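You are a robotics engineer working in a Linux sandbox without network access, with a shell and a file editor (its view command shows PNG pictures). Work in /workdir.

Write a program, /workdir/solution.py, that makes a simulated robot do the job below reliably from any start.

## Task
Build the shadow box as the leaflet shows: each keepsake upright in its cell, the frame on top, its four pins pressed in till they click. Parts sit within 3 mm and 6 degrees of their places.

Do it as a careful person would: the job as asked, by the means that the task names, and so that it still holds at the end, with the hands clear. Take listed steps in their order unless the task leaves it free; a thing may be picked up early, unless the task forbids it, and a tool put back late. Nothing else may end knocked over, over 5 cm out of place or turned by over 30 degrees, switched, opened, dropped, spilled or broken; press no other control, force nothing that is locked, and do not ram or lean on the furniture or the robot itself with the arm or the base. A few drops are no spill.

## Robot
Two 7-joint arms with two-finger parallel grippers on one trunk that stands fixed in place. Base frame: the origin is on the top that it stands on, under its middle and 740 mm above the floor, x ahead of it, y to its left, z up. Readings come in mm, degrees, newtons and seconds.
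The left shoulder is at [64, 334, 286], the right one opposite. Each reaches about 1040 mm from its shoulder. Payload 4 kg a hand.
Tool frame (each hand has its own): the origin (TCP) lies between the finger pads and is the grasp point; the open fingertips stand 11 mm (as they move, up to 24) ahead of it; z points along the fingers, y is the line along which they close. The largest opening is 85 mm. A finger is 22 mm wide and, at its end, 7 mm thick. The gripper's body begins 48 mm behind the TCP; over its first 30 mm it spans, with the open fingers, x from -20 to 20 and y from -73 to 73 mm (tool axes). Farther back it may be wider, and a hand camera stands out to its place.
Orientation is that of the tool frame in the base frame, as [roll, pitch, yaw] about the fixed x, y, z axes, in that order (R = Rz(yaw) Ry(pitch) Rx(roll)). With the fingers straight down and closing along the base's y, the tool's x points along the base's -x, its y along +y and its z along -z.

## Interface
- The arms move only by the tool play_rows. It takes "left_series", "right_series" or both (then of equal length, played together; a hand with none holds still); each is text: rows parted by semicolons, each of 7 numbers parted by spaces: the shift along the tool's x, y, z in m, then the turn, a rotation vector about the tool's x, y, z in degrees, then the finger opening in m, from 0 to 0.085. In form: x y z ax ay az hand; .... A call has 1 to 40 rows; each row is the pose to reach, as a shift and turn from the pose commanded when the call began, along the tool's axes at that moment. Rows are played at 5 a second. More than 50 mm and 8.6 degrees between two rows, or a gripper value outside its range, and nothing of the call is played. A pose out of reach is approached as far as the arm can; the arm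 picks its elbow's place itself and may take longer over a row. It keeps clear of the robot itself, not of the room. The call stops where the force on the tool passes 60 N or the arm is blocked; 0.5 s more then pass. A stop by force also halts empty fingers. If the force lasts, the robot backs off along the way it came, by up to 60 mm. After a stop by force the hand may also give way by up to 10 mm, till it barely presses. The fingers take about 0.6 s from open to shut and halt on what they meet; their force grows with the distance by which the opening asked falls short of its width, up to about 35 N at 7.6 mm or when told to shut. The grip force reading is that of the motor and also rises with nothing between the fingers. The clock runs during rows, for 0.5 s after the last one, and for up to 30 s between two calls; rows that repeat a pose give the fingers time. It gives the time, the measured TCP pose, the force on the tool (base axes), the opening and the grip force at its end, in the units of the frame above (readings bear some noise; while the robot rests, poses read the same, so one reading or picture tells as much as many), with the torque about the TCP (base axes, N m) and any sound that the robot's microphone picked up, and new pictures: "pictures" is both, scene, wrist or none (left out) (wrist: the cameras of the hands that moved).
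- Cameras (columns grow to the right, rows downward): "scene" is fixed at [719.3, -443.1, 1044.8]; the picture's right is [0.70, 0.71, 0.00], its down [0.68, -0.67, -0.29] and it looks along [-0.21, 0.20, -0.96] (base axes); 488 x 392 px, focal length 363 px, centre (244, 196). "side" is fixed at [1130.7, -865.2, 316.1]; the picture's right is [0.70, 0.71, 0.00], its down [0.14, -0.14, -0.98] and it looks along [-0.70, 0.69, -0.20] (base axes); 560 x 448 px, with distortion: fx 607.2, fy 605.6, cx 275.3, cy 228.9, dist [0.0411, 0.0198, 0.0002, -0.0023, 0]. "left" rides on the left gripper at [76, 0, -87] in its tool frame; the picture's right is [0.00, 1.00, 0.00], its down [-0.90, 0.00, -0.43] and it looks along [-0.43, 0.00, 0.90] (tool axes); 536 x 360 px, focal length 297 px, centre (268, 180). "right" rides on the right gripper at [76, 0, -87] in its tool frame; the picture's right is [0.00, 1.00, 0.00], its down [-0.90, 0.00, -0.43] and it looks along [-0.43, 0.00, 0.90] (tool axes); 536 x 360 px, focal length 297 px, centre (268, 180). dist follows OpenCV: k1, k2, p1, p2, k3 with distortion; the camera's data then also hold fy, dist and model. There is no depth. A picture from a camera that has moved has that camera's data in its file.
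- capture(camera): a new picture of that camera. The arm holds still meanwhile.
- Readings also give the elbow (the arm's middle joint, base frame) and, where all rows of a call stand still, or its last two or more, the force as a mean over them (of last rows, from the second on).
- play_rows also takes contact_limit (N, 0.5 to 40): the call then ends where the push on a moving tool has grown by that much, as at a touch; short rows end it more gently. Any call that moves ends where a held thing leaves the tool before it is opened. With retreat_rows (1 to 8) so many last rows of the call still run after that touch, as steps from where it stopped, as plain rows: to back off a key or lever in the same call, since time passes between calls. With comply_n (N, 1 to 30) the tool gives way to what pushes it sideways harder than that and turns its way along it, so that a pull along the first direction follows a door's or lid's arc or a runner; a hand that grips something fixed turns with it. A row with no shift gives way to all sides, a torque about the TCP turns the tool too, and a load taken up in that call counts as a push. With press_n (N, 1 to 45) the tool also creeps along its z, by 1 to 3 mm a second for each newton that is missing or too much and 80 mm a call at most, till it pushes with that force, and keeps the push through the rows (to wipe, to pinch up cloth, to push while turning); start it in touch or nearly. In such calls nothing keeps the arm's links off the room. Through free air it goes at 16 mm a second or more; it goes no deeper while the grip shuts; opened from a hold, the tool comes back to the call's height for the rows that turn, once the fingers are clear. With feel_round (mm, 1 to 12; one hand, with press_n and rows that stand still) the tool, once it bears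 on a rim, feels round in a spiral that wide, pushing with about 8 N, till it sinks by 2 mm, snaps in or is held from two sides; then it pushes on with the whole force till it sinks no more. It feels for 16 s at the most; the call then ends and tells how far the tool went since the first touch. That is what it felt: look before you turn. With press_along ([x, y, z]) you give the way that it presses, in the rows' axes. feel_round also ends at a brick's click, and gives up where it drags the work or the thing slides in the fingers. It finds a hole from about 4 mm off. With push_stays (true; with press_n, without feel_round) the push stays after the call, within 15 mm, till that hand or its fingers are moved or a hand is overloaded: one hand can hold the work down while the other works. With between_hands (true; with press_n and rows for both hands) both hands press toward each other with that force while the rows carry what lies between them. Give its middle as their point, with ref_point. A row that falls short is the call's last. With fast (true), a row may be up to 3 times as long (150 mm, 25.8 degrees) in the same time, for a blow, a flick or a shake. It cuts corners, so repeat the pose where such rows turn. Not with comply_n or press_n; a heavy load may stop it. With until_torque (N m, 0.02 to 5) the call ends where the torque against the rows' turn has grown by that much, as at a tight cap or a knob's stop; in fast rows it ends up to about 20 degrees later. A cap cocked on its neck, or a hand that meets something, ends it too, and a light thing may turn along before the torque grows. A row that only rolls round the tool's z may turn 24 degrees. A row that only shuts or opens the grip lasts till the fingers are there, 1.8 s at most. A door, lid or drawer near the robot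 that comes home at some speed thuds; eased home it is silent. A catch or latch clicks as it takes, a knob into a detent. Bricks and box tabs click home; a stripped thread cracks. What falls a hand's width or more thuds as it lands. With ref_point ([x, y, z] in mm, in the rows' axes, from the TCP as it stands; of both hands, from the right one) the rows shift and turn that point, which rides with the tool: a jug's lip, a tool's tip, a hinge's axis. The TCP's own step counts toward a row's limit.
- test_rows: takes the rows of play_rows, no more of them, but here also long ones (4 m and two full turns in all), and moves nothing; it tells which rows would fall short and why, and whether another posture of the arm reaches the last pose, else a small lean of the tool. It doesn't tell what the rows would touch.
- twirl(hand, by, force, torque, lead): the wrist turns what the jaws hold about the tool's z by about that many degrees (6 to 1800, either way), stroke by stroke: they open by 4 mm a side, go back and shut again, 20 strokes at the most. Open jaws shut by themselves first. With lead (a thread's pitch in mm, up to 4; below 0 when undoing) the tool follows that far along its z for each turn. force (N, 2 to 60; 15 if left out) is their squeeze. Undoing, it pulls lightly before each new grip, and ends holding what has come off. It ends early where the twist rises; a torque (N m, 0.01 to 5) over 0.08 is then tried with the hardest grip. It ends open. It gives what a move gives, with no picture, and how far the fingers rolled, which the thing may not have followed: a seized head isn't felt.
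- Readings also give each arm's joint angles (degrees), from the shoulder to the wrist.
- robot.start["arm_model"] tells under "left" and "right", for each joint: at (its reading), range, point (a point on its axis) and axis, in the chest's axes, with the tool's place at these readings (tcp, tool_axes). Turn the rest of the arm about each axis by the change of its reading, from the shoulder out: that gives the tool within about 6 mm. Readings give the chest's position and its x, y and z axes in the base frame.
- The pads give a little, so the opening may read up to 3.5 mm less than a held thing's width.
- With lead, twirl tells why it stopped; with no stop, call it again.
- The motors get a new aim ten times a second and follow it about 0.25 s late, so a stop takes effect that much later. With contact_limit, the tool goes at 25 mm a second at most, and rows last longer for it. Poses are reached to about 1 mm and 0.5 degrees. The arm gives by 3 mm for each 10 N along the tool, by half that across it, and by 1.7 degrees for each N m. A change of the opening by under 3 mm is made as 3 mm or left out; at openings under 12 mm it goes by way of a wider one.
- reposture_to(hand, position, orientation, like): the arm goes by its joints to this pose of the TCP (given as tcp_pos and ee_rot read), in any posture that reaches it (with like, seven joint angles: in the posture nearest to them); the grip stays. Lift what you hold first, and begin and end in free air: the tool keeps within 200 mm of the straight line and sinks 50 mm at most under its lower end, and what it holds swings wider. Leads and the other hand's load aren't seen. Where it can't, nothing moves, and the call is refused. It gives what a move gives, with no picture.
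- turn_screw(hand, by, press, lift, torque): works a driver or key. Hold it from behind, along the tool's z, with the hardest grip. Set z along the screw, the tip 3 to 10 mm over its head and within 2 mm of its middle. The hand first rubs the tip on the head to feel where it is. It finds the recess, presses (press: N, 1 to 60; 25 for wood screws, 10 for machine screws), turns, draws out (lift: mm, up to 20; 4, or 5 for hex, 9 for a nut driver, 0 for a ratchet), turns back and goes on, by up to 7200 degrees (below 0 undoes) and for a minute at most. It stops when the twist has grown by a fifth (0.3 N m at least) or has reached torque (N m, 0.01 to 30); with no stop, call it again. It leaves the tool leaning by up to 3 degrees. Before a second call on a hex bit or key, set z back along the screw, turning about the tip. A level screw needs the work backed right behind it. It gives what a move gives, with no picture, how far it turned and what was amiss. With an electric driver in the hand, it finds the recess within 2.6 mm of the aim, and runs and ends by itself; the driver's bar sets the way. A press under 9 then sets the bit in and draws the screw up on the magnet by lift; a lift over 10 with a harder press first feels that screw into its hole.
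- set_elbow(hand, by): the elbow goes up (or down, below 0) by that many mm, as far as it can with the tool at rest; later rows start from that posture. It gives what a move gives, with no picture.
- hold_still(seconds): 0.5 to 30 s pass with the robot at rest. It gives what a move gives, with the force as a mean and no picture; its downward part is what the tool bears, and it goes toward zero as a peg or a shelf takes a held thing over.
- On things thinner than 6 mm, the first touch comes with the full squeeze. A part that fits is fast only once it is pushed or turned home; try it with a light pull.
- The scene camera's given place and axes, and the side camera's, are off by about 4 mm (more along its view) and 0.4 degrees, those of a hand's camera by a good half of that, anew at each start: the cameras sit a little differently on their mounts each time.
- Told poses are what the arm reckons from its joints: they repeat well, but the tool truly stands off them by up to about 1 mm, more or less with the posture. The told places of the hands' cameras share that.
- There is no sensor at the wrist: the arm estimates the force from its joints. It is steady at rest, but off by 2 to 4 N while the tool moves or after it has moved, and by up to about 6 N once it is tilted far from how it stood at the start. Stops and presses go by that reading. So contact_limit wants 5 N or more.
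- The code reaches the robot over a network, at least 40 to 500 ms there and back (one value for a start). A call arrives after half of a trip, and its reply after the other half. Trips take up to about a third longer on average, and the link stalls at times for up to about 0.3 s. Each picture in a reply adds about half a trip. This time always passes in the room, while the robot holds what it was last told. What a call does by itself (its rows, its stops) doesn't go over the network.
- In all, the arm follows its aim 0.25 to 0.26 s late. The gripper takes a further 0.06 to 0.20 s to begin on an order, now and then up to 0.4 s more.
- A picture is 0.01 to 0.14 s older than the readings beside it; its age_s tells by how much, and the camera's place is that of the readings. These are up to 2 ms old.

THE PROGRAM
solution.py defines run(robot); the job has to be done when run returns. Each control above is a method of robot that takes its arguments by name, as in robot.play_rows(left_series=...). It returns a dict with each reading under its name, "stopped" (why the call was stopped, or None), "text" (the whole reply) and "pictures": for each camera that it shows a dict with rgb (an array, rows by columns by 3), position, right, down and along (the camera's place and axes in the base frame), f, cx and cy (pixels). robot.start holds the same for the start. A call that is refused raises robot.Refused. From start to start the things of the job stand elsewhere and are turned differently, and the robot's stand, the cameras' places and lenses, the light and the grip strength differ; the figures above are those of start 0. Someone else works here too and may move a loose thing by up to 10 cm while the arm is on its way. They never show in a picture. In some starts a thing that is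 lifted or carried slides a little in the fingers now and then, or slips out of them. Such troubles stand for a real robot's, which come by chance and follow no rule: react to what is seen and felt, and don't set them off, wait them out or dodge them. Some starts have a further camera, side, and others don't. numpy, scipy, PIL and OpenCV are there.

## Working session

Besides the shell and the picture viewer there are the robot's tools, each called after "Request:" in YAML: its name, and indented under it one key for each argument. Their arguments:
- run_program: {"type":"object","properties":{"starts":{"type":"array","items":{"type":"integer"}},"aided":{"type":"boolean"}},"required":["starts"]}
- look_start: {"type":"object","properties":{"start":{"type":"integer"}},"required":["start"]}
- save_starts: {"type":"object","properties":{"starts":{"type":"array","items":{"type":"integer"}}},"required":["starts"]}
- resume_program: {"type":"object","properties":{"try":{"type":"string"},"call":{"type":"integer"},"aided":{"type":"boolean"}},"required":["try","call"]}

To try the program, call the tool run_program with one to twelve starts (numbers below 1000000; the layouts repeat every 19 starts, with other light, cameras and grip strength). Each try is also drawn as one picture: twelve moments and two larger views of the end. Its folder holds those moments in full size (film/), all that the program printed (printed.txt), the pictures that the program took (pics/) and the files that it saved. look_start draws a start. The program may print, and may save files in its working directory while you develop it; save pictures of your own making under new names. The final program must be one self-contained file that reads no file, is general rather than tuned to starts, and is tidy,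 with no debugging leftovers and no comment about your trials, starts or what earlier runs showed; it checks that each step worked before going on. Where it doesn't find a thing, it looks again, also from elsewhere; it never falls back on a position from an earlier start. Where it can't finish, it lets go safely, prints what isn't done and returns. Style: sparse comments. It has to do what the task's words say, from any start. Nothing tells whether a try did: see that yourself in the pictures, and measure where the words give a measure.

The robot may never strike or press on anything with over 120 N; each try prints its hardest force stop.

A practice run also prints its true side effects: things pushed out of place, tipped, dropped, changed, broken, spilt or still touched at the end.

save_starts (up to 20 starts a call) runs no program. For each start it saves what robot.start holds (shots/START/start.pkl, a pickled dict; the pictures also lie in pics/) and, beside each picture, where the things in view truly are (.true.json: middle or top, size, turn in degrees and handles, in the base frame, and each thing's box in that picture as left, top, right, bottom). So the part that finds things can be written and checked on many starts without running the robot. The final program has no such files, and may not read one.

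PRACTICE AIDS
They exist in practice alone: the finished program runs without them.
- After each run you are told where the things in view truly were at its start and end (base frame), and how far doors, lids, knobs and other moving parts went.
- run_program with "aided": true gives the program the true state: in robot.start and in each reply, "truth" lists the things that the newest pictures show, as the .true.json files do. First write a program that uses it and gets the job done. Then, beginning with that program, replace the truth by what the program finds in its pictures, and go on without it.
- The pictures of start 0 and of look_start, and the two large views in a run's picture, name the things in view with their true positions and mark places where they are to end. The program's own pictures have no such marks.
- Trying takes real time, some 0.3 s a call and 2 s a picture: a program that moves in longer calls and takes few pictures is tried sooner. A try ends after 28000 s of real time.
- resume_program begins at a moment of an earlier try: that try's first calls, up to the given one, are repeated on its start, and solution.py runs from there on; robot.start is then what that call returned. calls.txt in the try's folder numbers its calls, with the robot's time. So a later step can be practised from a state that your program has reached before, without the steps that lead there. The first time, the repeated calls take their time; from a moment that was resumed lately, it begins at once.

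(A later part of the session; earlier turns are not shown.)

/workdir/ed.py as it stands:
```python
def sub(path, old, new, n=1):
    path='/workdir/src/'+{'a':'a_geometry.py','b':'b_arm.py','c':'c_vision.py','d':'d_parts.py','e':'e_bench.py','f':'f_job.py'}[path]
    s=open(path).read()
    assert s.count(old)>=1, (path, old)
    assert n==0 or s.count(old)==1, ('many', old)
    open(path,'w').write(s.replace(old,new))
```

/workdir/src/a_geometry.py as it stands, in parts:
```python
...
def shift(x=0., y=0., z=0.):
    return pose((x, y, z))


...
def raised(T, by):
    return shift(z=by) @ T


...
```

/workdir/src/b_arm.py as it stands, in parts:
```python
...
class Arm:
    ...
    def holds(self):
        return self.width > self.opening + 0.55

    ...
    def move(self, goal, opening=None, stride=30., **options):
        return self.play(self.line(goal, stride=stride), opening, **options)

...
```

```bash
cd /workdir; sed -n 288,322p src/f_job.py; cat src/e_bench.py
```

```text
        """One corner dips into the cell and slides into the cell's corner; the tile is levelled there and lowered."""
        def tool(place, opening=grasp.width):
            T = place @ inv(held)
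            return self.case @ raised(T, fouling(cell, T, opening))

        arm, held = self.working, inv(grasp.pose)
        for _ in range(5):
            held = self.hover(entry(cell, -3.5, 13, 10), held, tile)
            arm.move(tool(entry(cell, -3.5, 3, 10)), stride=3)
            arm.through([tool(entry(cell, *stop)) for stop in ((-3.5, -6.5, 10), (3.5, -6.5, 10), (2, -6.5, 10), (2, -7, 0))], 1.5, 2)
            st(arm, 'entered')
            if arm.at[2, 3] - arm.aim[2, 3] < 2:
                low = at_height(entry(cell, 2, 0, 0), cell[2, 3] + 0.5) @ inv(held)
                drop = fouling(cell, raised(cell, 0.5) @ inv(held), grasp.width + 4)
                goal = self.case @ raised(low, min(drop, 16))
                arm.move(goal, stride=3, contact_limit=6)
                st(arm, 'down %.0f, short by %.1f' % (drop, arm.at[2, 3] - goal[2, 3]))
                if (arm.at @ held)[2, 3] < max(WALL - 12, (goal @ held)[2, 3] + 3):
                    return self.release(grasp.width + 4)
            arm.move(raised(arm.aim, 22), stride=3)
        raise Setback("it does not go into its cell")

    def inspect(self, tile, cell):
        """The pose in which the tile has come to rest in this cell, or None."""
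        view = self.look_at((self.case @ cell)[:3, 3], 170)
        if not self.see_case(view):
            self.regain_case(view)
            view = self.look_at((self.case @ cell)[:3, 3], 170)
        likeness, T = tile.in_cell(view, self.case @ cell)
        log('  rests', between(self.case @ cell, T), likeness)
        return T if likeness > 0.5 else None

    def fit_tile(self, tile, cell):
        def seated(T):
            return norm(between(self.case @ cell, tile.nearest(T, self.case @ cell))) < 6


# ---------------------------------------------------------------- the bench

STATIONS = [("right", READY["right"], 85), ("right", READY["right"], 0),
            ("right", shift(560, -180, 330) @ pointing(180, 20), 85),
            ("right", shift(750, -180, 330) @ pointing(180, 20), 85),
            ("left", shift(260, -60, 310) @ pointing(90, 20), 85),
            ("left", shift(260, 100, 330) @ pointing(90, 20), 85)]
Box = namedtuple("Box", "top x y")


def around(T, by):
    return T[0, 3] - by, T[0, 3] + by, T[1, 3] - by, T[1, 3] + by


def covers(box, point):
    return (np.abs(apply(inv(box.top), point)[:2]) < (box.x, box.y)).all()


class Bench:
    """The two arms, what they have seen, and where the case stands."""

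    def __init__(self, robot):
        self.robot = robot
        self.left, self.right = Arm(robot, "left"), Arm(robot, "right")
        self.working = self.right
        self.posts = np.array([self.left.chain.points[0, :2], self.right.chain.points[0, :2], (0, 0)])
        self.views = {}
        self.case = self.board = self.source = None
        self.top, self.height, self.carry = CASE, RIM, 92.
        self.pinned, self.loose = [], []
        self.planned, self.failed, self.false = [], [], []

    def use(self, arm):
        """Only one arm is over the bench at a time, and it begins untwisted."""
        if arm is not self.working:
            self.rest()
            self.working.reposture(PARKED[self.working.side])
            self.working = arm
            arm.reposture(READY[arm.side])
        elif abs(arm.q[2]) > 60:
            log('  reposture', arm.side, arm.q)
            self.rest()
            arm.reposture(READY[arm.side])

    # ---- room to move

    def boxes(self):
        """The board, its bar, the case and the frame's rails: the middle of the top, half length and half width."""
        rails = [Box(at_height(self.case, self.height) @ shift(x, y), width / 2, height / 2)
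                 for x, y, width, height in (FRAME.rails if self.top is FRAME else ())]
        return [Box(self.board, 125, 142), Box(self.board @ shift(0, 122.5, BAR_TOP - BOARD_TOP), 100, 12),
                Box(self.case, 99, 87)] + rails

    def level(self, point):
        return max([0] + [box.top[2, 3] for box in self.boxes() if covers(box, point)])

    def clash(self, T, opening, others=()):
        """How deep the open fingers would reach into what stands about."""
        corners = apply(T, finger_corners(opening))
        depth = 0.
        for top, x, y in chain(self.boxes(), others):
            p = apply(inv(top), corners)
            depth = max(depth, np.min([x + 1 - np.abs(p[:, 0]), y + 1 - np.abs(p[:, 1]), -p[:, 2]], 0).max())
        return depth

    def effort(self, arm, T):
        """Strain, and nearness of the hand to the robot's posts, the bench, what borders it and the pins that are in."""
        guards = apply(T, GUARD[:, :3])
        gaps = norm(guards[:, None, :2] - self.posts, axis=2) - GUARD[:, 3:] - 52
        gap = (gaps + np.maximum(guards[:, 2:] - 380, 0)).min()
        centres, radii = guards[:len(HAND)], HAND[:, 3]
        low = 50 - (centres[:, 2] - radii).min()
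        back = (centres[:, 1] + radii - 0.5 * centres[:, 2])[centres[:, 0] + radii > 240].max(initial=0)
        beyond = (centres[:, 0] + radii - 850)[centres[:, 2] - radii < 220].max(initial=0)
        heads = min([30] + [(norm(centres - apply(self.case, (*HOLES[k], 20)), axis=1) - radii).min() for k in self.pinned])
        if gap < 0 or low > 25 or heads < 16:
            return np.inf
        return arm.chain.strain(T) + max(0, 20 - gap) / 6 + max(0, low) / 4 + back / 10 + beyond / 20 + (30 - heads) / 6

    def transfers(self, T, takes, ends, extra=lambda tool: 0):
        """Options for a thing at T: the cheapest takes (cost, arm, grasp), each with its cheapest ends (cost, pose)."""
        options, takes = [], sorted((take for take in takes if take[0] < np.inf), key=lambda take: take[0])
        for cost, arm, grasp in chain(*([take for take in takes if take[1] is arm][:8] for arm in (self.right, self.left))):
            tools = [P @ grasp.pose for _, P in ends]
            costs = [cost + end[0] + self.effort(arm, tool) + extra(tool) for end, tool in zip(ends, tools)]
            options += [(costs[k], arm, grasp, [T @ grasp.pose, tools[k]]) for k in np.argsort(costs)[:4]]
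        return options

    def choose(self, options):
        """Of options (cost, arm, grasp, goals), the cheapest that the robot can reach; what has failed costs more."""
        def price(option):
            return option[0] + 3 * sum(norm(between(T, goal)) < 14 for T, goal in product(self.failed, option[3]))

        options = sorted((option for option in options if option[0] < np.inf), key=price)
        self.planned = options[0][3][:1] if options else []
        for arm in dict.fromkeys(option[1] for option in options):
            self.use(arm)
            best, least = None, np.inf
            for option in [option for option in options if option[1] is arm][:40]:
                grasp, goals = option[2:]
                cost = price(option) + (arm.detour(goals, self.carry, grasp.width + 8) if price(option) < least else 0)
                if cost < least:
                    best, least = (grasp, goals), cost
            if best:
                log('  plan', arm.side, least, best[0].cost, best[0].width)
                self.planned = best[1][:2]
                return best
        raise Setback("it is out of reach")

    # ---- looking

    def scan(self, order=range(len(STATIONS))):
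        """Fresh views of the bench, from one place after another."""
        for k in order:
            side, station, opening = STATIONS[k]
            arm = getattr(self, side)
            self.use(arm)
            arm.travel(station, self.carry + 60, exactly=False)
            arm.grip(opening)
            self.views[k] = arm.look()
            if k == 0 and self.board is not None:
                self.find_board([self.views[k]])
            yield self.views[k]

    def hidden(self, point, eye):
        return any(self.level(p) > p[2] for p in point + np.arange(3, 45, 3)[:, None] * unit(eye - point))

    def vantage(self, arm, point, distance, yaws, lean, row):
        """A pose with a clear sight of the point, swung about it as far as the arm's reach asks."""
        x, y = unit(point[:2] - arm.chain.points[0, :2])
        best, least = None, np.inf
        for swing in (0, -8, 8, -16, 16, -24, 24, -32, 32):
            for yaw in yaws if abs(swing) / 10 < least else ():
                T = arm.camera_on(point, distance, turn(-y * swing, x * swing) @ pointing(yaw, lean), row)
                cost = self.effort(arm, T) + abs(swing) / 10 + norm(between(arm.aim, T)[3:]) / 200
                cost += self.clash(raised(T, -14), 85) if T[2, 3] < 90 else 0
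                if cost < least and cost + 2 * (hidden := self.hidden(point, apply(T, arm.mount[:3, 3]))) < least:
                    best, least = T, cost + 2 * hidden
        if best is None:
            raise Setback("its place cannot be looked at")
        return best

    def look_at(self, point, distance, yaws=range(0, 360, 30), lean=20, row=130, opening=85):
        arm = self.working
        arm.travel(self.vantage(arm, point, distance, yaws, lean, row), self.carry, opening, exactly=False)
        return arm.look()

    def mask(self, view, point, behind=True):
        """Hides the bar and the case in a view of a point beside them; if asked, also where they stand behind it."""
        for top, x, y in self.boxes()[1:3]:
            p, eye = apply(inv(top), [point, view.pose[:3, 3]])[:, :2]
            outside = np.abs(p) > (x, y)
            if outside.any() and (behind or not (outside & (eye * np.sign(p) > (x, y))).any()):
                view.hide(apply(top, prism(rectangle(2 * x, 2 * y), 10 - top[2, 3], 0)), margin=1)

    def bare_spots(self, view, radius):
        """A few places on the board with so much bare wood round them, or as much as there is."""
        grid = area_grid((-125, 125, -142, 110), 2.)
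        points = apply(self.board, lifted(grid.reshape(-1, 2), 0))
        colours, seen = view.colours(points)
        bare = (alike(colours, np.median(colours[seen], 0), 1.3) > 0.5) & seen
        room = 2 * distance_transform_edt(np.pad(bare.reshape(grid.shape[:2]), 1))[1:-1, 1:-1].ravel()
        spots = []
        for point in sorted(points[room >= min(radius, room.max() - 2)], key=lambda p: -p[0] - 0.3 * p[1]):
            if len(spots) < 4 and all(norm(point - spot) > 40 for spot in spots):
                spots.append(point)
        return spots

    def find_case(self):
        for _ in self.scan():
            if len(self.views) >= 4:
                views = list(self.views.values())
                fits = [Fit(CASE, views, guess, [9, 9, 1, .05, .05, 4])
                        for guess in search(CASE, views, BENCH, RIM, 3., range(-45, 135, 2), 5)]
                best = max(fits, key=lambda f: f.count)
                log('case', info(best.pose), best.share)
                if best.share > 0.4:
                    self.case = levelled(best.pose, RIM)
                    return
        raise Setback("it is not to be seen")

    def find_board(self, views):
        guesses = search(BOARD, views, BENCH, BOARD_TOP, 3., range(-44, 45, 2))
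        best = max((Fit(BOARD, views, guess, [9, 9, .1, .05, .05, 4]) for guess in guesses), key=lambda f: f.count)
        log('board', info(best.pose), best.share, best.count)
        if best.share > 0.5 or self.board is None:
            self.board = levelled(best.pose, BOARD_TOP)

    def calibrate(self, arm):
        self.use(arm)
        ahead = 180 + arm.chain.bearing(self.case @ DOWN)
        self.look_at_case(260, [ahead])
        views = [self.look_at(self.case[:3, 3], distance, [ahead + yaw], lean, 140)
                 for yaw, lean, distance in ((0, 10, 240), (80, 0, 220), (-80, 0, 220), (20, -15, 200))]
        case = levelled(calibrate(arm, CASE, views, levelled(self.case, RIM)), RIM)
        fits = [Fit(CASE, [view], case, [2, 2, 1, .05, .05, 1], (4, 2)) for view in views]
        log('calibrated', info(case), between(np.eye(4), arm.correction), [(round(float(f.share), 2), round(apart(f.pose, case), 2)) for f in fits])
        if any(fit.share < 0.6 or apart(fit.pose, case) > 1.5 for fit in fits):
            arm.correction = np.eye(4)
            raise Setback("the views of the case do not agree")
        self.case, arm.gain = case, arm.gain * CASE.balance(views, case)

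    def see_case(self, view, within=0):
        """Follows the case in this view, or searches for it within that many mm. False if too little of it shows."""
        for k in self.pinned:
            view.hide(apply(self.case, prism(disc(8, *HOLES[k]), 10, 36)))
        fit = Fit(self.top, [view], levelled(self.case, self.height), [3, 3, 0.7, .05, .05, 2])
        if within and fit.share < 0.8:
            yaws = yaw_of(self.case) + np.arange(-60, 61, 2)
            for guess in search(self.top, [view], around(self.case, within), self.height, 2., yaws, 3):
                other = Fit(self.top, [view], guess, [5, 5, 0.7, .05, .05, 3])
                fit = other if other.count > 1.15 * fit.count else fit
        log('  case moved', between(self.case, raised(fit.pose, RIM - self.height))[[0, 1, 2, 5]], fit.share, fit.count, fit.doubt[[0, 1, 5]])
        if fit.share < 0.7 or fit.count < (80 if within else 25) or fit.doubt[:2].max() > 0.5:
            return False
        self.case = raised(fit.pose, RIM - self.height)
        return True

    def regain_case(self, view, hidden=lambda view: None):
        """Finds the case anew in wider views than this one."""
        for distance, swing in ((270, 0), (340, 0), (400, 0), (340, 50), (340, -50)):
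            yaw = yaw_of(view.tool @ DOWN) + swing
            wide = self.look_at(self.case[:3, 3], distance, [yaw, yaw - 60, yaw + 60], 15, 110, None)
            hidden(wide)
            if self.see_case(wide, 240):
                return
        raise Setback("the case is not to be seen")

    def look_at_case(self, distance, yaws=range(0, 360, 30)):
        view = self.look_at(self.case[:3, 3], distance, yaws, 15, 140)
        if not self.see_case(view):
            self.regain_case(view)
            view = self.look_at(self.case[:3, 3], distance, yaws, 15, 140)
        return view

    # ---- handling

    def play_both(self, left, right):
        """Rows for both hands; the shorter list waits at its last pose. True if all were played."""
        ways, series = {self.left: left, self.right: right}, {}
        for arm, way in ways.items():
            series |= arm.rows([(T, arm.opening) for T in way + way[-1:] * (max(len(left), len(right)) - len(way))])
        reply = self.robot.play_rows(**series)
        for arm, way in ways.items():
            arm.read(reply)
            arm.aim = arm.at if reply["stopped"] else way[-1]
        return not reply["stopped"]

    def take(self, goal, width, play, squeeze=9., bulky=False, least=None):
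        """Down round a thing of this width, with so much play, and up with it. A brittle one is first squared by a light touch."""
        arm = self.working
        arm.move(raised(goal, 22), width + play, stride=6)
        if not arm.move(goal, stride=4, contact_limit=8):
            st(arm, 'in the way')
            if norm(between(arm.at, goal)) > 4:
                raise Setback("something is in the way of the fingers")
        for opening in (width + 2.2, width - 1, width + 2.2) if squeeze < 3 else ():
            arm.grip(opening)
        found = arm.grip(width - squeeze)
        st(arm, 'gripped')
        if not (arm.holds() and (least or max(width - 4.5, width / 2)) < found < width + 2):
            raise Setback("it was not gripped")
        self.source, gripped, arm.bulky = arm.aim, arm.at, bulky
        if not (arm.rise(arm.aim[2, 3] + 16, 4) and arm.holds()):
            raise Setback("it did not come up")
        return gripped

    def hover(self, place, held=np.eye(4), part=None, check=None):
        """Brings a held part to a place in the case's axes, sees both at once, and tells its pose in the hand."""
        def hide_part(view):
            for body in part.bodies if part else ():
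                view.hide(apply(view.tool @ held, body))

        arm, steady = self.working, False
        for _ in range(5):
            before, goal = self.case, self.case @ place @ inv(held)
            arm.travel(goal, self.carry if apart(goal, arm.aim) > 70 else 0)
            view = arm.look()
            if part:
                fit = part.in_hand(view, held)
                log('  in hand', between(view.tool @ held, fit.pose), fit.share, fit.count, arm.width)
                if fit.share < 0.4:
                    raise Setback("it does not sit in the fingers as it should")
                held = inv(view.tool) @ fit.pose
            hide_part(view)
            if not ((check and check(view)) or self.see_case(view) or steady):
                self.regain_case(view, hide_part)
                steady = norm(between(before, self.case)) < 2
            elif norm(between(before, self.case)) < 4:
                return held
        raise Setback("the case does not stay in sight")

    def release(self, opening):
        arm = self.working
        arm.grip(opening)
        self.source, arm.bulky = None, False
        arm.rise(max(arm.aim[2, 3] + 25, 80), 6)

    def lay(self, goal):
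        arm = self.working
        arm.travel(raised(goal, 14), self.carry)
        arm.move(goal, stride=2, contact_limit=6)
        st(arm, 'laid')
        self.release(arm.width + 8)

    def recover(self):
        """Puts back what is still held, clears the hand and forgets where the loose things were."""
        arm = self.working
        st(arm, 'recover')
        self.views, self.loose = {}, []
        self.failed, self.planned = self.failed + self.planned[:1 if self.source is None else 2], []
        if self.source is not None and arm.holds():
            if apart(arm.aim, self.source) > 5:
                arm.travel(raised(self.source, 16), self.carry)
            arm.move(self.source, stride=2, contact_limit=6)
        self.release(max(arm.width + 5, arm.opening))

    def rest(self):
        self.working.travel(READY[self.working.side], self.carry + 60, exactly=False)
```

```bash
cd /workdir; cat src/a_geometry.py src/b_arm.py; cat dev.py; cat pl.sh; cat rs.py
```

```text
"""Builds the shadow box: dividers, nine keepsake tiles, the glazed frame and its four pins.

Lengths are in mm, angles in degrees, poses are 4x4 matrices in the robot's base frame.
"""
import re
from collections import namedtuple
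from functools import partial
from itertools import chain, islice, product

import cv2
import numpy as np
from numpy.linalg import inv, norm
from scipy.ndimage import distance_transform_edt, label, maximum_position
from scipy.spatial.transform import Rotation


class Setback(Exception):
    """Something went wrong that another try may mend."""


# ---------------------------------------------------------------- geometry

def pose(position=(0, 0, 0), axes=np.eye(3)):
    T = np.eye(4)
    T[:3, :3], T[:3, 3] = axes, position
    return T


def shift(x=0., y=0., z=0.):
    return pose((x, y, z))


def turn(x=0., y=0., z=0.):
    return pose(axes=Rotation.from_rotvec([x, y, z], degrees=True).as_matrix())


def step(v):
    return shift(*v[:3]) @ turn(*v[3:6])


def between(A, B):
    """Shift and rotation vector that lead from pose A to pose B, in A's axes."""
    D = inv(A) @ B
    return np.r_[D[:3, 3], Rotation.from_matrix(D[:3, :3]).as_rotvec(degrees=True)]


def apply(T, points):
    return np.asarray(points, float) @ T[:3, :3].T + T[:3, 3]


def raised(T, by):
    return shift(z=by) @ T


def at_height(T, z):
    return raised(T, z - T[2, 3])


def flat(x, y, z, yaw):
    return shift(x, y, z) @ turn(z=yaw)


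def yaw_of(T):
    return np.degrees(np.arctan2(T[1, 0] - T[0, 1], T[0, 0] + T[1, 1]))


def tilt_of(T):
    return np.degrees(np.arccos(np.clip(T[2, 2], -1, 1)))


def levelled(T, z):
    return flat(T[0, 3], T[1, 3], z, yaw_of(T))


def apart(A, B):
    return norm(A[:2, 3] - B[:2, 3])


def wrap(angle, period=360.):
    return (angle + period / 2) % period - period / 2


def unit(v):
    return v / np.maximum(norm(v, axis=-1, keepdims=True), 1e-9)


def rectangle(width, height, x=0., y=0.):
    return np.array([[-1, -1], [1, -1], [1, 1], [-1, 1]]) * [width / 2, height / 2] + [x, y]


def disc(radius, x=0., y=0., sides=16):
    a = np.arange(sides) * 2 * np.pi / sides
    return np.c_[x + radius * np.cos(a), y + radius * np.sin(a)]


def lifted(polygon, z):
    return np.c_[polygon, np.full(len(polygon), z)]


def prism(polygon, low, high):
    return np.vstack([lifted(polygon, low), lifted(polygon, high)])


DOWN = np.diag([-1., 1., -1., 1.])


def pointing(yaw, lean=0.):
    """Fingers down, camera toward yaw + 180; a positive lean swings the fingers to the camera's side."""
    return turn(z=yaw) @ DOWN @ turn(y=lean)


def fingertip(opening):
    """How far the fingertips stand ahead of the TCP."""
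    return 24.3 - 57.15 * (1 - np.sqrt(1 - ((opening - 12) / 114.3) ** 2))


def finger_corners(opening):
    """Points up the corners of both fingers, in the tool frame."""
    profile = ([(8, 7.5, 0), (8, 0, 0), (11, 0, 3), (11, 0, 20)] + [(11, 7.5, up) for up in range(3, 38, 2)]
               + [(7, 13, up) for up in np.arange(6.5, 38, 2)] + [(15, 33, 42), (20, 33, 70)])
    return np.array([(a * x, b * (opening / 2 + y), fingertip(opening) - up)
                     for (x, y, up), a, b in product(profile, (1, -1), (1, -1))])


# ---------------------------------------------------------------- arms

WRIST = 309.5
HAND = np.array([[70, 0, -100, 34], [-30, 0, -100, 26], [0, 0, -80, 40], [0, 0, -140, 45], [0, 0, -220, 46], [0, 0, -WRIST, 56]])
GUARD = np.vstack([HAND, [[0, 30, -40, 45], [0, -30, -40, 45], [0, 0, -100, 55], [0, 0, -220, 55]]])
LUG = [(-54, y, -83) for y in (-24, -12, 0, 12, 24)]
PARKED = {"left": shift(330, 230, 380) @ pointing(180), "right": shift(230, -680, 350) @ pointing(110)}
READY = {"left": shift(330, -80, 330) @ pointing(120), "right": shift(330, -180, 330) @ pointing(180, 20)}
ALOFT = 190.


class Chain:
    """Kinematics of one arm, from the model that the robot gives at the start."""

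    def __init__(self, start, side):
        model = start["arm_model"][side]
        chest = pose(start["chest position"], np.array(start["chest axes"]).T)
        self.zero = np.array(model["at"])
        self.low, self.high = np.array(model["range"]).T
        self.points = apply(chest, model["point"])
        self.axes = unit(np.array(model["axis"]) @ chest[:3, :3].T)
        self.tool = chest @ pose(model["tcp"], np.array(model["tool_axes"]).T)

    def forward(self, q):
        turns = Rotation.from_rotvec(self.axes * np.radians(q - self.zero)[:, None]).as_matrix()
        T, points, axes = np.eye(4), [], []
        for point, axis, R in zip(self.points, self.axes, turns):
            points.append(apply(T, point))
            axes.append(T[:3, :3] @ axis)
            T = T @ pose(point - R @ point, R)
        return T @ self.tool, np.array(points), np.array(axes)

    def bearing(self, T):
        wrist = apply(T, (0, 0, -WRIST)) - self.points[0]
        return np.degrees(np.arctan2(wrist[1], wrist[0]))

    def inverse(self, T, swivel=0.):
        """Joint angles with the elbow up and the third joint at swivel, or None."""
        if not 240 < norm(apply(T, (0, 0, -WRIST)) - self.points[1]) < 734:
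            return None
        q = np.array([self.bearing(T) * self.axes[0, 2], 30, swivel, 90, 0, 60, 0])
        q[6] = between(self.forward(q)[0], T)[5]
        free = [0, 1, 3, 4, 5, 6]
        for _ in range(40):
            here, points, axes = self.forward(q)
            error = np.r_[(T - here)[:3, 3] / 300, Rotation.from_matrix((T @ inv(here))[:3, :3]).as_rotvec()]
            if np.abs(error).max() < 2e-3:
                return wrap(q)
            J = np.c_[np.cross(axes, here[:3, 3] - points) / 300, axes].T[:, free]
            d = np.linalg.solve(J.T @ J + 1e-4 * np.eye(6), J.T @ error)
            q[free] += np.degrees(d) * min(1, 0.5 / np.abs(d).max())
        return None

    def strain(self, T):
        """0 for an easy pose, more near a joint's end or a singular wrist, inf out of reach."""
        q = self.inverse(T)
        if q is None or not (14 < q[3] < 141 and 2 < q[5] < 112 and abs(q[4]) < 110 and abs(q[6]) < 168):
            return np.inf
        return (max(0, q[3] - 130) + max(0, 35 - q[3]) / 2 + max(0, 20 - q[5])
                + max(0, abs(q[6]) - 150) / 2 + max(0, abs(q[4]) - 45) / 5) / 10


class Arm:
    def __init__(self, robot, side):
        self.robot, self.side = robot, side
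        self.chain = Chain(robot.start, side)
        self.read(robot.start)
        self.aim = self.at
        self.opening, self.bulky = min(85., self.width), False
        self.mount = inv(self.at) @ camera_pose(robot.start["pictures"][side])
        self.correction = np.eye(4)
        self.gain = np.ones(3, np.float32)

    def read(self, reply):
        side = self.side
        self.reply = reply
        axes = Rotation.from_euler("xyz", reply[side + "_ee_rot"], degrees=True).as_matrix()
        self.at = pose(reply[side + "_tcp_pos"], axes)
        self.width = reply[side + "_grip_width"]
        self.force = np.array(reply[side + "_force"])
        self.moment = np.array(reply[side + "_moment"])
        self.q = np.array(reply[side + "_joint angles"])
        self.elbow = np.array(reply[side + "_elbow"])

    def rows(self, way):
        return {self.side + "_series": "; ".join(
            " ".join(f"{v:.6f}" for v in [*between(self.aim, T) / [1e3, 1e3, 1e3, 1, 1, 1], opening / 1e3])
            for T, opening in way)}

    def play(self, poses, opening=None, **options):
        """One row for each pose. True if the last one was reached."""
        self.opening = self.opening if opening is None else float(np.clip(opening, 0, 85))
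        alarms = 0
        while poses:
            part, poses = poses[:40], poses[40:]
            self.read(self.robot.play_rows(**self.rows([(T, self.opening) for T in part]), **options))
            stopped = self.reply["stopped"] or ""
            row = int((re.findall(r"row (\d+)", stopped) or [len(part)])[0])
            if "left the tool" in stopped:
                self.aim, alarms = self.at, alarms + 1
                if not self.holds() or alarms > 3:
                    raise Setback("it slipped out of the fingers")
                poses = self.line(part[row - 1]) + part[row:] + poses
            elif "on the row's line" in stopped:
                A, B = ([self.aim] + part)[row - 1:row + 1]
                way = between(A, B)
                self.aim = A @ step(way * (between(A, self.at)[:3] @ way[:3]) / max(way[:3] @ way[:3], 1e-3))
                return False
            elif stopped or "out of reach" in self.reply["text"]:
                self.aim = self.at
                return False
            else:
                self.aim = part[-1]
        return True

    def holds(self):
        return self.width > self.opening + 0.55

    def bumped(self):
        stopped = self.reply["stopped"]
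        return bool(stopped) and "robot's body" not in stopped

    def line(self, goal, start=None, stride=30., swing=7.):
        start = self.aim if start is None else start
        d = between(start, goal)
        n = max(1, int(np.ceil(max(norm(d[:3]) / stride, norm(d[3:]) / swing))))
        return [start @ step(d * k / n) for k in range(1, n + 1)]

    def move(self, goal, opening=None, stride=30., **options):
        return self.play(self.line(goal, stride=stride), opening, **options)

    def through(self, goals, stride, swing, **options):
        way = []
        for goal in goals:
            way += self.line(goal, way[-1] if way else None, stride, swing)
        return self.play(way, **options)

    def grip(self, opening):
        self.play([self.aim] * 3, opening)
        return self.width

    def route(self, goal, height, start=None, q=None):
        """Up, across and down, turning the way that keeps the last joint in its range.

        A bulky load is kept level; otherwise the wrist takes the shortest way.
        """
        start, q = (self.aim, self.q) if start is None else (start, q)
        A, B = (at_height(T, max(height, T[2, 3])) for T in (start, goal))
        target = self.chain.inverse(goal)
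        yaws = [yaw_of(T @ DOWN) for T in (A, B)]
        leans = [between(pointing(yaw), T) if self.bulky else between(np.eye(4), T @ inv(pointing(yaw)))
                 for T, yaw in zip((A, B), yaws)]
        spin = wrap(yaws[1] - yaws[0])
        if target is not None and abs(target[6]) < 170:
            sense = self.chain.axes[0, 2]
            expected = sense * (target[[0, 4, 6]].sum() - q[[0, 4, 6]].sum() + 0.7 * q[2])
            spin += 360 * round((expected - spin) / 360)
        n = int(np.ceil(max(1, norm((B - A)[:3, 3]) / 38, (abs(spin) + norm((leans[1] - leans[0])[3:])) / 8)))
        across = []
        for t in np.arange(1, n + 1) / n:
            lean, upright = turn(*(leans[0] * (1 - t) + leans[1] * t)[3:]), pointing(yaws[0] + spin * t)
            across.append(shift(*(A * (1 - t) + B * t)[:3, 3]) @ (upright @ lean if self.bulky else lean @ upright))
        up = self.line(A, start) if A[2, 3] > start[2, 3] + 1 else []
        return up + across + (self.line(goal, B) if B[2, 3] > goal[2, 3] + 1 else [])

    def rise(self, z, stride=30.):
        """Straight up or, where that is out of reach, slanting homeward."""
        if self.aim[2, 3] < z - 1 and not self.move(at_height(self.aim, z), stride=stride) and not self.bumped():
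            home = (READY[self.side] - self.aim)[:3, 3]
            self.move(shift(*(home * (z - self.aim[2, 3]) / home[2])) @ self.aim, stride=stride)
        return self.aim[2, 3] > z - 3

    def lift_elbow(self):
        shoulder = self.chain.points[1]
        axis = unit(apply(self.at, (0, 0, -WRIST)) - shoulder)
        out = self.elbow - shoulder - axis * (axis @ (self.elbow - shoulder))
        if norm(out) * norm(axis[:2]) - out[2] > 22:
            log('  elbow', self.side, self.q)
            self.read(self.robot.set_elbow(hand=self.side, by=300))

    def travel(self, goal, height=0., opening=None, exactly=True):
        """By rows where they get there, else by the joints, high over the bench.

        The rows go in stages, as the elbow sinks while the hand turns.
        """
        def arrives(way):
            for first in range(0, len(way), 12):
                stage = self.line(way[first], stride=40, swing=8.3) + way[first + 1:first + 12]
                reached = self.play(stage, opening)
                if self.bumped() or norm(between(self.aim, stage[-1])) > 20:
                    return False
                self.lift_elbow()
            return reached or not exactly or self.move(goal)

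        there = arrives(self.route(goal, height))
        if not there and not self.bumped() and self.rise(ALOFT):
            log('  by the joints', self.side, self.q)
            high = at_height(goal, max(goal[2, 3], ALOFT))
            vias = (shift(*(t * (READY[self.side] - high)[:3, 3])) @ high for t in (0, 0.3, 0.6, 1))
            self.reposture(next((T for T in vias if self.chain.strain(T) < np.inf), READY[self.side]))
            there = arrives(self.route(goal, max(height, goal[2, 3] + 20)))
        if not there:
            raise Setback(self.reply["stopped"] or f"the {self.side} hand did not get where it was sent")
        self.aim = self.aim @ step(0.25 * between(self.aim, self.at))

    def detour(self, goals, height, opening):
        """Asks the robot about the way to these poses: 0 if it is free, 2 if it takes another posture, else inf."""
        way, start, q = [], self.aim, self.q
        for goal in goals:
            way += self.route(goal, height, start, q)[-2::-4][::-1] + [goal]
            start, q = goal, self.chain.inverse(goal)
        text = self.robot.test_rows(**self.rows([(T, opening) for T in way[:40]]))["text"]
        log('  test_rows', text[:200]) if "every row is in reach" not in text else None
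        if "every row is in reach" in text:
            return 0
        return 2 if "another posture" in text and "would meet" not in text else np.inf

    def reposture(self, goal):
        q = self.chain.inverse(goal)
        angles = Rotation.from_matrix(goal[:3, :3]).as_euler("xyz", degrees=True)
        self.read(self.robot.reposture_to(hand=self.side, position=goal[:3, 3].tolist(),
                                          orientation=angles.tolist(), like=q.tolist()))
        self.aim = self.at if self.reply["stopped"] else goal

    def look(self):
        picture = self.robot.capture(camera=self.side)["pictures"][self.side]
        return View(picture, self)

    def camera_on(self, point, distance, axes, row=130):
        """Tool pose with these axes that shows the point in the given row of the picture."""
        seen = apply(self.mount, unit(np.array([0, (row - 180) / 297, 1])) * distance)
        return shift(*(np.asarray(point) - apply(axes, seen))) @ axes


# ---- dev
import pickle, sys, traceback
np.set_printoptions(precision=2, suppress=True, linewidth=200, legacy='1.25')
def info(T): return np.round([*T[:3, 3], yaw_of(T), tilt_of(T)], 1)
def log(*a): open('log.txt', 'a').write(' '.join(f'{x:.2f}' if isinstance(x, (float, np.floating)) else str(x) for x in a) + '\n')
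_look = Arm.look
NV = [0]
def _kept(self):
    view = _look(self)
    f = sys._getframe(1)
    name = f.f_code.co_name
    if name in ('look_at', 'hover', 'scan'): name = f.f_back.f_code.co_name + '/' + name
    name = f'{NV[0]} {name}'
    log(f'    #{name}', self.side[0], 'call', getattr(self.robot, 'n', 0)); NV[0] += 1
    pickle.dump(dict(name=name, rgb=view.rgb.astype(np.uint8), told=view.told, f=view.f, side=self.side,
        mount=self.mount, corr=self.correction, width=self.width, gain=self.gain), open('views.pkl', 'ab'))
    return view
Arm.look = _kept
_read = Arm.read
def _traced(self, reply):
    _read(self, reply)
    extra = [l for l in reply['text'].split('\n') if l.split(':')[0].replace('left_', '').replace('right_', '') not in
             ('time', 'tcp_pos', 'ee_rot', 'force', 'moment', 'grip_width', 'grip_force', 'joint angles', 'elbow', 'chest position', 'chest axes', 'stops so far', 'mean force') and 'joints allow' not in l]
    open('trace.txt', 'a').write(f"{getattr(self.robot, 'n', 0)} {reply['time']} {self.side} at {self.at[:3,3]} rot {reply[self.side+'_ee_rot']} q {self.q} F {self.force} w {self.width} {extra}\n")
Arm.read = _traced
def st(a, n=''):
    r = a.reply
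    log('  ', n, 'at', a.at[:3, 3], 'err', between(a.aim, a.at).round(1), 'F', a.force, 'w', a.width, (r['stopped'] or '')[:70], [l[:90] for l in r['text'].split('\n') if 'reach' in l or 'sound' in l or 'hear' in l] or '')
class Counting:
    """dev: counts calls so that checkpoints can be resumed"""
    def __init__(self, robot, n=0): self.r, self.n = robot, n
    def __getattr__(self, k):
        v = getattr(self.r, k)
        if k in ('start', 'Refused'): return v
        def f(**kw):
            self.n += 1
            return v(**kw)
        return f
def checkpoint(job, name):
    d = dict(job.__dict__); d['left'], d['right'] = dict(job.left.__dict__), dict(job.right.__dict__); d['working'] = job.working.side
    d['views'], d['loose'] = {}, []
    d.pop('top'); d.pop('robot')
    for s in ('left', 'right'): d[s].pop('reply'); d[s].pop('chain'); d[s].pop('robot')
    pickle.dump((job.robot.n, d), open(f'cp_{name}.pkl', 'wb')); log('    cp', name, 'call', job.robot.n)
def restore(robot, run, name):
    import glob
    n, d = pickle.load(open(glob.glob(f'/workdir/runs/{run}*/cp_{name}.pkl')[0], 'rb'))
    job = Job.__new__(Job); job.__dict__.update(d); job.robot = Counting(robot, n)
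    for s in ('left', 'right'):
        a = Arm.__new__(Arm); a.__dict__.update(d[s]); a.robot = job.robot; a.chain = Chain(robot.start, s); a.reply = robot.start; setattr(job, s, a)
    job.working = getattr(job, d['working']); job.views = {}
    job.top = FRAME if job.height > RIM else CASE
    return job
def resume(robot, run, left, count=99):
    job = restore(robot, run, left)
    work(job, job.steps()[-left:][:count])
_run = run
def run(robot):
    try: _run(Counting(robot))
    except Exception as e: log('SETBACK CRASH', traceback.format_exc()); print('CRASH', repr(e)[:100])
# pl.sh run from to : compact log
sed -n "$2,$3p" runs/$1/log.txt | grep -v "case moved\|^board\|test_rows\|recover at\|pins \[\]" | sed -E 's/ err \[[^]]*\]//; s/stopped in row.*/STOP/; s/ +/ /g; s/\/(look_at|hover|scan)//; s/ call / c/' | cut -c1-170 | awk '/^ #/{printf "%s",$0; next} {print}'
import sys,glob,re
for d in sorted(glob.glob('/workdir/runs/'+sys.argv[1]+'*')):
    L=open(d+'/log.txt').read().split('\n')
    cps=[l for l in L if l.startswith('    cp')]
    print('==',d.split('/')[-1],cps[-1].strip() if cps else '',[l for l in L if l.startswith('STEP')][-1].split()[-1])
    last=None;n=0
    for i,l in enumerate(L):
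        if l.startswith('SETBACK'):
            if l!=last: print('  ',i,l[8:130])
            last=l
```

```bash
cd /workdir; cat > e24.py <<'EOF'
from ed import sub
sub('f', '''        pivot = shift(*(right.at[:3, 3] + self.board[:3, :3] @ (-14, 24, 0)))
        for gap, twists in ((18, ()), (36, ()), (36, (-8, -16, -22, -16, -8, 0, 8, 16, 8, 0))):
            if gap == 18:
                start = raised(right.aim, -2)
''', '''        start, pivot = raised(right.aim, -2), shift(*(right.at[:3, 3] + self.board[:3, :3] @ (-14, 24, 0)))
        for gap, twists in ((18, ()), (36, ()), (36, (-8, -16, -22, -16, -8, 0, 8, 16, 8, 0))):
''')
sub('f', '''            left.move(hold, stride=2) if left.width < 30 else None
''', '''            if left.holds():
                left.move(hold, stride=2)
''')
EOF
python3 e24.py; python3 rs.py 065
```

```text
== 065_start72 cp 0 call 571 974.10
== 065_start73 cp 13 call 225 616.10
   170 the star it slipped out of the fingers 
   194 the star it is no longer where it was 
   242 the star it slipped out of the fingers 
   258 the star the case is not to be seen 
== 065_start74 cp 0 call 691 1201.10
   162 the star its place cannot be made out 
   438 a pin it is no longer where it was 
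== 065_start75 cp 17 call 70 284.80
   54 a long divider it slipped out of the fingers 
   66 a long divider it is not to be seen 
== 065_start76 cp 0 call 630 1249.20
== 065_start77 cp 0 call 713 1138.90
   71 a short divider it slipped out of the fingers 
   165 the boat it is out of reach 
   292 the spool it slipped out of the fingers 
   347 the frame it slipped out of the fingers 
== 065_start78 cp 0 call 800 1597.10
   385 a pin something is in the way of the fingers 
   410 a pin it was not gripped 
== 065_start79 cp 0 call 710 1186.70
   378 a pin something is in the way of the fingers 
== 065_start80 cp 0 call 653 1359.70
== 065_start81 cp 0 call 761 1291.90
   113 the lighthouse it slipped out of the fingers 
   127 the lighthouse it was not gripped 
== 065_start82 cp 0 call 738 1204.10
   297 the frame it does not sit in the case 
   348 a pin the right hand did not get where it was sent 
   450 a pin it is no longer where it was 
   488 a pin something is in the way of the fingers 
== 065_start83 cp 0 call 729 1191.40
   88 a short divider it slipped out of the fingers 
   175 the boat it is no longer where it was 
   488 a pin it slipped out of the fingers 
```

```bash
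cd /workdir; ./pl.sh 065_start78 362 470; ls runs/065_start78 runs/065_start79 runs/065_start82 | head -80
```

```text
 elbow right [ -3.8 68. -35.6 67.9 -6.1 96.8 105.6]
 #86 insert_pin r c541 in hand [-1.65 0.56 0.78 2.16 -3.9 0. ] 0.83 35.88 12.80
 hole [0.6 0.4] 1.00 11.00
 peck -0.2 at [425.9 -86.1 79.2] F [-0.3 -0.6 -1.1] w 12.80 STOP
 peck 6.0 at [426.4 -86.3 73.9] F [ 0.4 -1.3 0.1] w 12.80 
 in 11.9 at [426.2 -86.4 68. ] F [-0.7 -1.6 3.4] w 12.80 
 #87 press_pin r c552 pressed 6.3 at [405.6 -77.5 90.1] F [ 0.3 -0.5 6.1] w 0.00 
 pressed 5.6 at [404.4 -80. 89.4] F [ 1.8 -2.4 5.1] w 0.00 
 pressed 5.6 at [404.9 -79. 89.4] F [ 0.5 -3.1 9.5] w 0.00 
 pressed 4.3 at [405. -79. 88.1] F [ 1. -3.2 14. ] w 0.00 
 pressed 3.8 at [405. -79.1 87.6] F [ 0.4 -3.7 18.2] w 0.00 
 pressed -0.9 at [404.8 -79.5 82.9] F [ 1. -2.7 15. ] w 0.00 ['heard: snap']
 cp 2 c560
STEP a pin 1244.00
 plan left 15.44 8.35 30.71
 #88 look_at_pin l c567 close [('lying', 113.7, -223.8, 6.3, 111, 0.81)]
 plan left 17.04 8.45 18.69
 #89 take_pin l c570 two views [-0.01 -0.09 -0.04 0.07 2.7 0. ] 0.76
 in the way at [ 103.8 -215.2 29.7] F [ 1.4 -0.6 1.5] w 24.00 STOP
SETBACK a pin something is in the way of the fingers 
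STEP a pin 1279.90
 #90 pin_views r c580pins [('lying', 399.0, 56.0, 7.0, 177, 0.51), ('lying', 112.0, -224.0, 6.0, 104, 0.5), ('lying', 101.0, -174.0, 6.0, 133, 0.44)]
 plan right 4.52 0.00 13
 #91 look_at_pin r c585 close []
 plan left 15.33 8.25 30.78
 #92 look_at_pin l c593 close [('lying', 113.5, -223.6, 6.4, 111, 0.8)]
 plan left 18.21 8.95 18.69
 #93 take_pin l c607 two views [ 0.26 0.02 -0.08 -0.46 1.59 0. ] 0.76
 gripped at [ 100.9 -213.2 28.6] F [-0.6 -0.5 6. ] w 4.00 
SETBACK a pin it was not gripped 
STEP a pin 1354.80
 #94 pin_views r c620pins [('lying', 102.0, -174.0, 6.0, 134, 0.57), ('lying', 112.0, -226.0, 6.0, 128, 0.42)]
 plan left 6.50 1.50 13.00
 #95 look_at_pin l c626 close [('lying', 103.3, -173.6, 6.5, 139, 0.76)]
 plan left 6.50 1.50 13.00
 elbow left [ 62.4 50.8 -38. 90.4 35. 52.6 108.5]
 #96 take_pin l c631 two views [-0.62 -0. 0.05 0.02 -0.66 -0. ] 0.73
 gripped at [ 103.2 -173.3 24.5] F [ 1.5 -0.6 2.4] w 12.80 
 laid at [ 302.7 -213.6 33.3] F [ 0.9 -0.6 1.7] w 12.80 
 plan right 0.15 0.00 13
 #97 look_at_pin r c647 close [('lying', 303.6, -213.7, 14.6, -180, 0.91)]
 plan right 0.46 0.00 13
 #98 take_pin r c653 two views [ 0.26 0.13 -0.04 0.01 -0.13 -0. ] 0.83
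 gripped at [ 318.2 -214. 34.5] F [ 0.2 -1.2 -0.2] w 12.80 
 elbow right [-38.3 46.4 -48.3 104.9 2.5 51.7 33.1]
 elbow right [-41.8 70.7 -37.6 77.7 -32.3 68.1 127.5]
 #99 insert_pin r c663 in hand [-1.82 0.43 0.42 -0.34 3.87 0. ] 0.95 39.94 12.80
 hole [-0.03 0.52] 1.00 9.00
 peck 5.9 at [ 590.9 -258.8 75.9] F [ 1.2 -0.2 0.6] w 12.80 
 in 11.1 at [ 591.9 -259. 70.7] F [ 1.8 -0.7 4. ] w 12.80 
 elbow right [ 31. 45.1 38.3 83.3 -29.8 61.9 -8.3]
 #100 press_pin r c673 pressed 6.0 at [ 592.9 -239.2 89.6] F [ 0.3 -2.4 5.6] w 0.00 
 pressed 6.1 at [ 592. -239.3 89.7] F [ 1.3 -2.5 4.2] w 0.00 
 pressed 4.8 at [ 592.2 -239.2 88.4] F [ 1. -2.2 5.4] w 0.00 
 pressed 4.7 at [ 592.5 -239.1 88.3] F [ 0. -2.6 10.2] w 0.00 
 pressed 3.5 at [ 592.9 -239.3 87.1] F [-0.8 -1.8 14. ] w 0.00 
 pressed -0.8 at [ 592. -239.3 82.8] F [ 1.9 -1.4 11.4] w 0.00 ['heard: snap']
 cp 1 c681
STEP a pin 1510.00
 plan left 15.83 2.00 13.00
 #101 look_at_pin l c687 close [('lying', 113.0, -225.9, 6.4, 135, 0.75)]
 plan left 12.18 4.50 13.00
 #102 take_pin l c690 two views [-0.26 -0.08 0.29 0.02 2.53 -0. ] 0.75
 gripped at [ 103.4 -218.2 30.4] F [-1.2 2.7 9.9] w 4.00 
SETBACK a pin it was not gripped 
STEP a pin 1544.90
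 #103 pin_views r c701pins [('lying', 112.0, -229.0, 6.0, 129, 0.46)]
 plan left 16.03 9.83 26.95
 #104 look_at_pin l c707 close [('lying', 113.8, -228.2, 6.4, 135, 0.76)]
 plan left 12.96 4.50 13.00
 #105 take_pin l c712runs/065_start78:
calls.txt
cp_0.pkl
cp_1.pkl
cp_10.pkl
cp_11.pkl
cp_12.pkl
cp_13.pkl
cp_14.pkl
cp_15.pkl
cp_16.pkl
cp_17.pkl
cp_18.pkl
cp_19.pkl
cp_2.pkl
cp_20.pkl
cp_21.pkl
cp_3.pkl
cp_4.pkl
cp_5.pkl
cp_6.pkl
cp_7.pkl
cp_8.pkl
cp_9.pkl
film.png
log.txt
printed.txt
solution.py
trace.txt

runs/065_start79:
calls.txt
cp_0.pkl
cp_1.pkl
cp_10.pkl
cp_11.pkl
cp_12.pkl
cp_13.pkl
cp_14.pkl
cp_15.pkl
cp_16.pkl
cp_17.pkl
cp_18.pkl
cp_19.pkl
cp_2.pkl
cp_20.pkl
cp_21.pkl
cp_3.pkl
cp_4.pkl
cp_5.pkl
cp_6.pkl
cp_7.pkl
cp_8.pkl
cp_9.pkl
film.png
log.txt
printed.txt
solution.py
trace.txt

runs/065_start82:
calls.txt
cp_0.pkl
cp_1.pkl
cp_10.pkl
cp_11.pkl
cp_12.pkl
cp_13.pkl
cp_14.pkl
cp_15.pkl
cp_16.pkl
cp_17.pkl
cp_18.pkl
cp_19.pkl
cp_2.pkl
cp_20.pkl
cp_21.pkl
cp_3.pkl
cp_4.pkl
cp_5.pkl
```

```bash
cd /workdir; grep -n "^board" runs/065_start78/log.txt | head -3; ./pl.sh 065_start78 470 500; echo; grep -n "^board" runs/065_start79/log.txt | head -3;  ./pl.sh 065_start79 368 450
```

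```text
7:board [ 245.3 -174.2    8.2    0.2    0.1] 0.80 195.77
28:board [ 247.1 -174.7    7.9    0.1    0. ] 0.80 196.60
133:board [ 247.4 -174.6    7.9    0.     0. ] 0.82 130.00
 #105 take_pin l c712 two views [-0.02 -0.2 -0.02 0.74 3.03 0. ] 0.77
 gripped at [ 103.7 -219.8 29.8] F [0.1 1.8 7.7] w 4.00 
SETBACK a pin it was not gripped 
STEP a pin 1597.10
 #106 pin_views r c725pins [('lying', 112.0, -232.0, 6.0, 131, 0.47)]
 plan left 15.55 3.75 13.00
 #107 look_at_pin l c731 close [('lying', 113.7, -231.4, 6.4, 135, 0.76)]
 plan left 15.37 3.75 13.00
 #108 take_pin l c734 two views [-0.23 -0. 0.41 -0.26 0.39 -0. ] 0.70
 gripped at [ 106.2 -225.5 27. ] F [-0.9 -0.1 5.7] w 12.80 
 laid at [ 295.6 -214. 34.7] F [-0.2 -1.2 0.8] w 12.80 
 plan right 0.69 0.00 13
 #109 look_at_pin r c751 close [('lying', 305.3, -214.0, 14.6, -177, 0.89)]

7:board [ 245.4 -173.3    8.    -0.1    0. ] 0.90 230.52
28:board [ 248.3 -174.6    7.8    0.1    0.1] 0.89 217.94
133:board [ 248.2 -174.2    7.8    0.1    0. ] 0.89 133.70
 pressed 2.1 at [ 421.6 -133.3 86. ] F [-1.5 -4.2 13.9] w 0.00 
 pressed -1.1 at [ 421.3 -134.1 82.8] F [-0.2 -3.3 14. ] w 0.00 ['heard: snap']
 cp 2 c508
STEP a pin 892.90
 plan left 26.63 7.50 31.00
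 #83 look_at_pin l c515 close [('lying', 228.4, -72.1, 14.5, -173, 0.8), ('lying', 254.7, -79.6, 14.5, 34, 0.78)]
 plan left 26.24 5.89 31.00
 #84 take_pin l c519 two views [ 0.21 -0. -0.58 -0.17 -0.23 -0. ] 0.75
 in the way at [224.3 -77.1 43.6] F [1.1 1. 2.6] w 36.10 STOP
SETBACK a pin something is in the way of the fingers 
STEP a pin 926.60
 #85 pin_views r c529pins [('lying', 227.0, -71.0, 14.0, -179, 0.71), ('lying', 255.0, -82.0, 15.0, 28, 0.66)]
 plan left 28.05 3.00 31.00
 #86 look_at_pin l c535 close [('lying', 228.5, -72.1, 14.5, -173, 0.88), ('lying', 256.2, -81.7, 14.4, 34, 0.85)]
 plan right 30.36 4.93 31.13
 #87 take_pin r c542 in the way at [225.4 -66.9 55.3] F [-0.8 -0.1 1.6] w 36.40 STOP
SETBACK a pin something is in the way of the fingers 
STEP a pin 976.80
 #88 pin_views r c550pins [('lying', 227.0, -72.0, 14.0, -168, 0.66), ('lying', 256.0, -82.0, 14.0, 27, 0.62)]
 plan left 28.45 8.27 29.60
 #89 look_at_pin l c556 close [('lying', 228.5, -72.5, 14.3, -174, 0.86), ('lying', 256.3, -82.0, 14.4, 34, 0.85)]
 plan right 29.87 4.80 31.14
 #90 take_pin r c563 two views [ 0.47 -1.3 -1.58 3.22 -1.7 -0. ] 0.85
 in the way at [223. -66.9 55.3] F [-0.9 1. 0.9] w 36.40 STOP
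SETBACK a pin something is in the way of the fingers 
STEP a pin 1022.60
 #91 pin_views r c571pins [('lying', 227.0, -71.0, 14.0, -179, 0.69), ('lying', 256.0, -82.0, 14.0, 27, 0.63)]
 plan left 29.82 3.00 31.00
 #92 look_at_pin l c577 close [('lying', 228.3, -72.0, 14.6, -172, 0.87), ('lying', 256.1, -81.8, 14.4, 34, 0.85)]
 plan left 31.07 4.00 31.00
 #93 take_pin l c581 two views [ 0.09 0.25 -0.42 -1.47 -1.79 -0. ] 0.81
 in the way at [224.7 -76.9 52.2] F [0. 1.3 3. ] w 36.10 STOP
SETBACK a pin something is in the way of the fingers 
STEP a pin 1057.60
 #94 pin_views r c591pins [('lying', 256.0, -82.0, 15.0, 29, 0.65), ('lying', 227.0, -73.0, 14.0, -167, 0.64)]
 plan right 10.26 5.50 31.00
 #95 look_at_pin r c594 close [('lying', 227.1, -71.3, 14.4, -172, 0.87), ('lying', 255.5, -80.6, 14.5, 35, 0.78)]
 plan left 13.27 8.27 29.60
 #96 take_pin l c600 two views [ 0.37 -1.87 -0.37 -5.36 -5.8 0. ] 0.75
 gripped at [261. -94.2 33.6] F [0.9 1.9 3.5] w 15.10 
 laid at [ 303.3 -201.6 34.9] F [0.6 2.2 4.9] w 15.10 
 plan right 0.35 0.00 13
 #97 look_at_pin r c618 close [('lying', 295.5, -212.7, 14.5, -165, 0.9)]
 plan right 0.69 0.00 13
 #98 take_pin r c624 two views [-0.4 -0.05 0.03 -0.31 -0.25 0. ] 0.89
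 gripped at [ 309.7 -208.3 34.5] F [0.2 0.1 4.7] w 12.90 
 elbow right [-44.5 47.1 -51.4 105.2 6.3 51.1 45. ]
 #99 insert_pin r c632 in hand [-0.57 0.81 -0.13 0.81 3.64 0. ] 0.97 33.84 12.90
 hole [ 0.49 -0.2 ] 1.00 10.00
 peck 5.6 at [ 591. -329.3 76.9] F [-1.2 -0.2 2.7] w 12.90 
 in 11.4 at [ 591.1 -329.6 71.1] F [-1.2 -0.5 5.2] w 12.90 
 #100 press_pin r c641 pressed 6.7 at [ 592.5 -309.2 90. ] F [-0.8 0.7 4.3] w 0.00 
 pressed 6.0 at [ 592.5 -309.8 89.3] F [-1.2 -0.7 4.5] w 0.00 
 pressed 5.6 at [ 592.8 -309.9 88.9] F [-2.1 -0.9 9. ] w 0.00 
```

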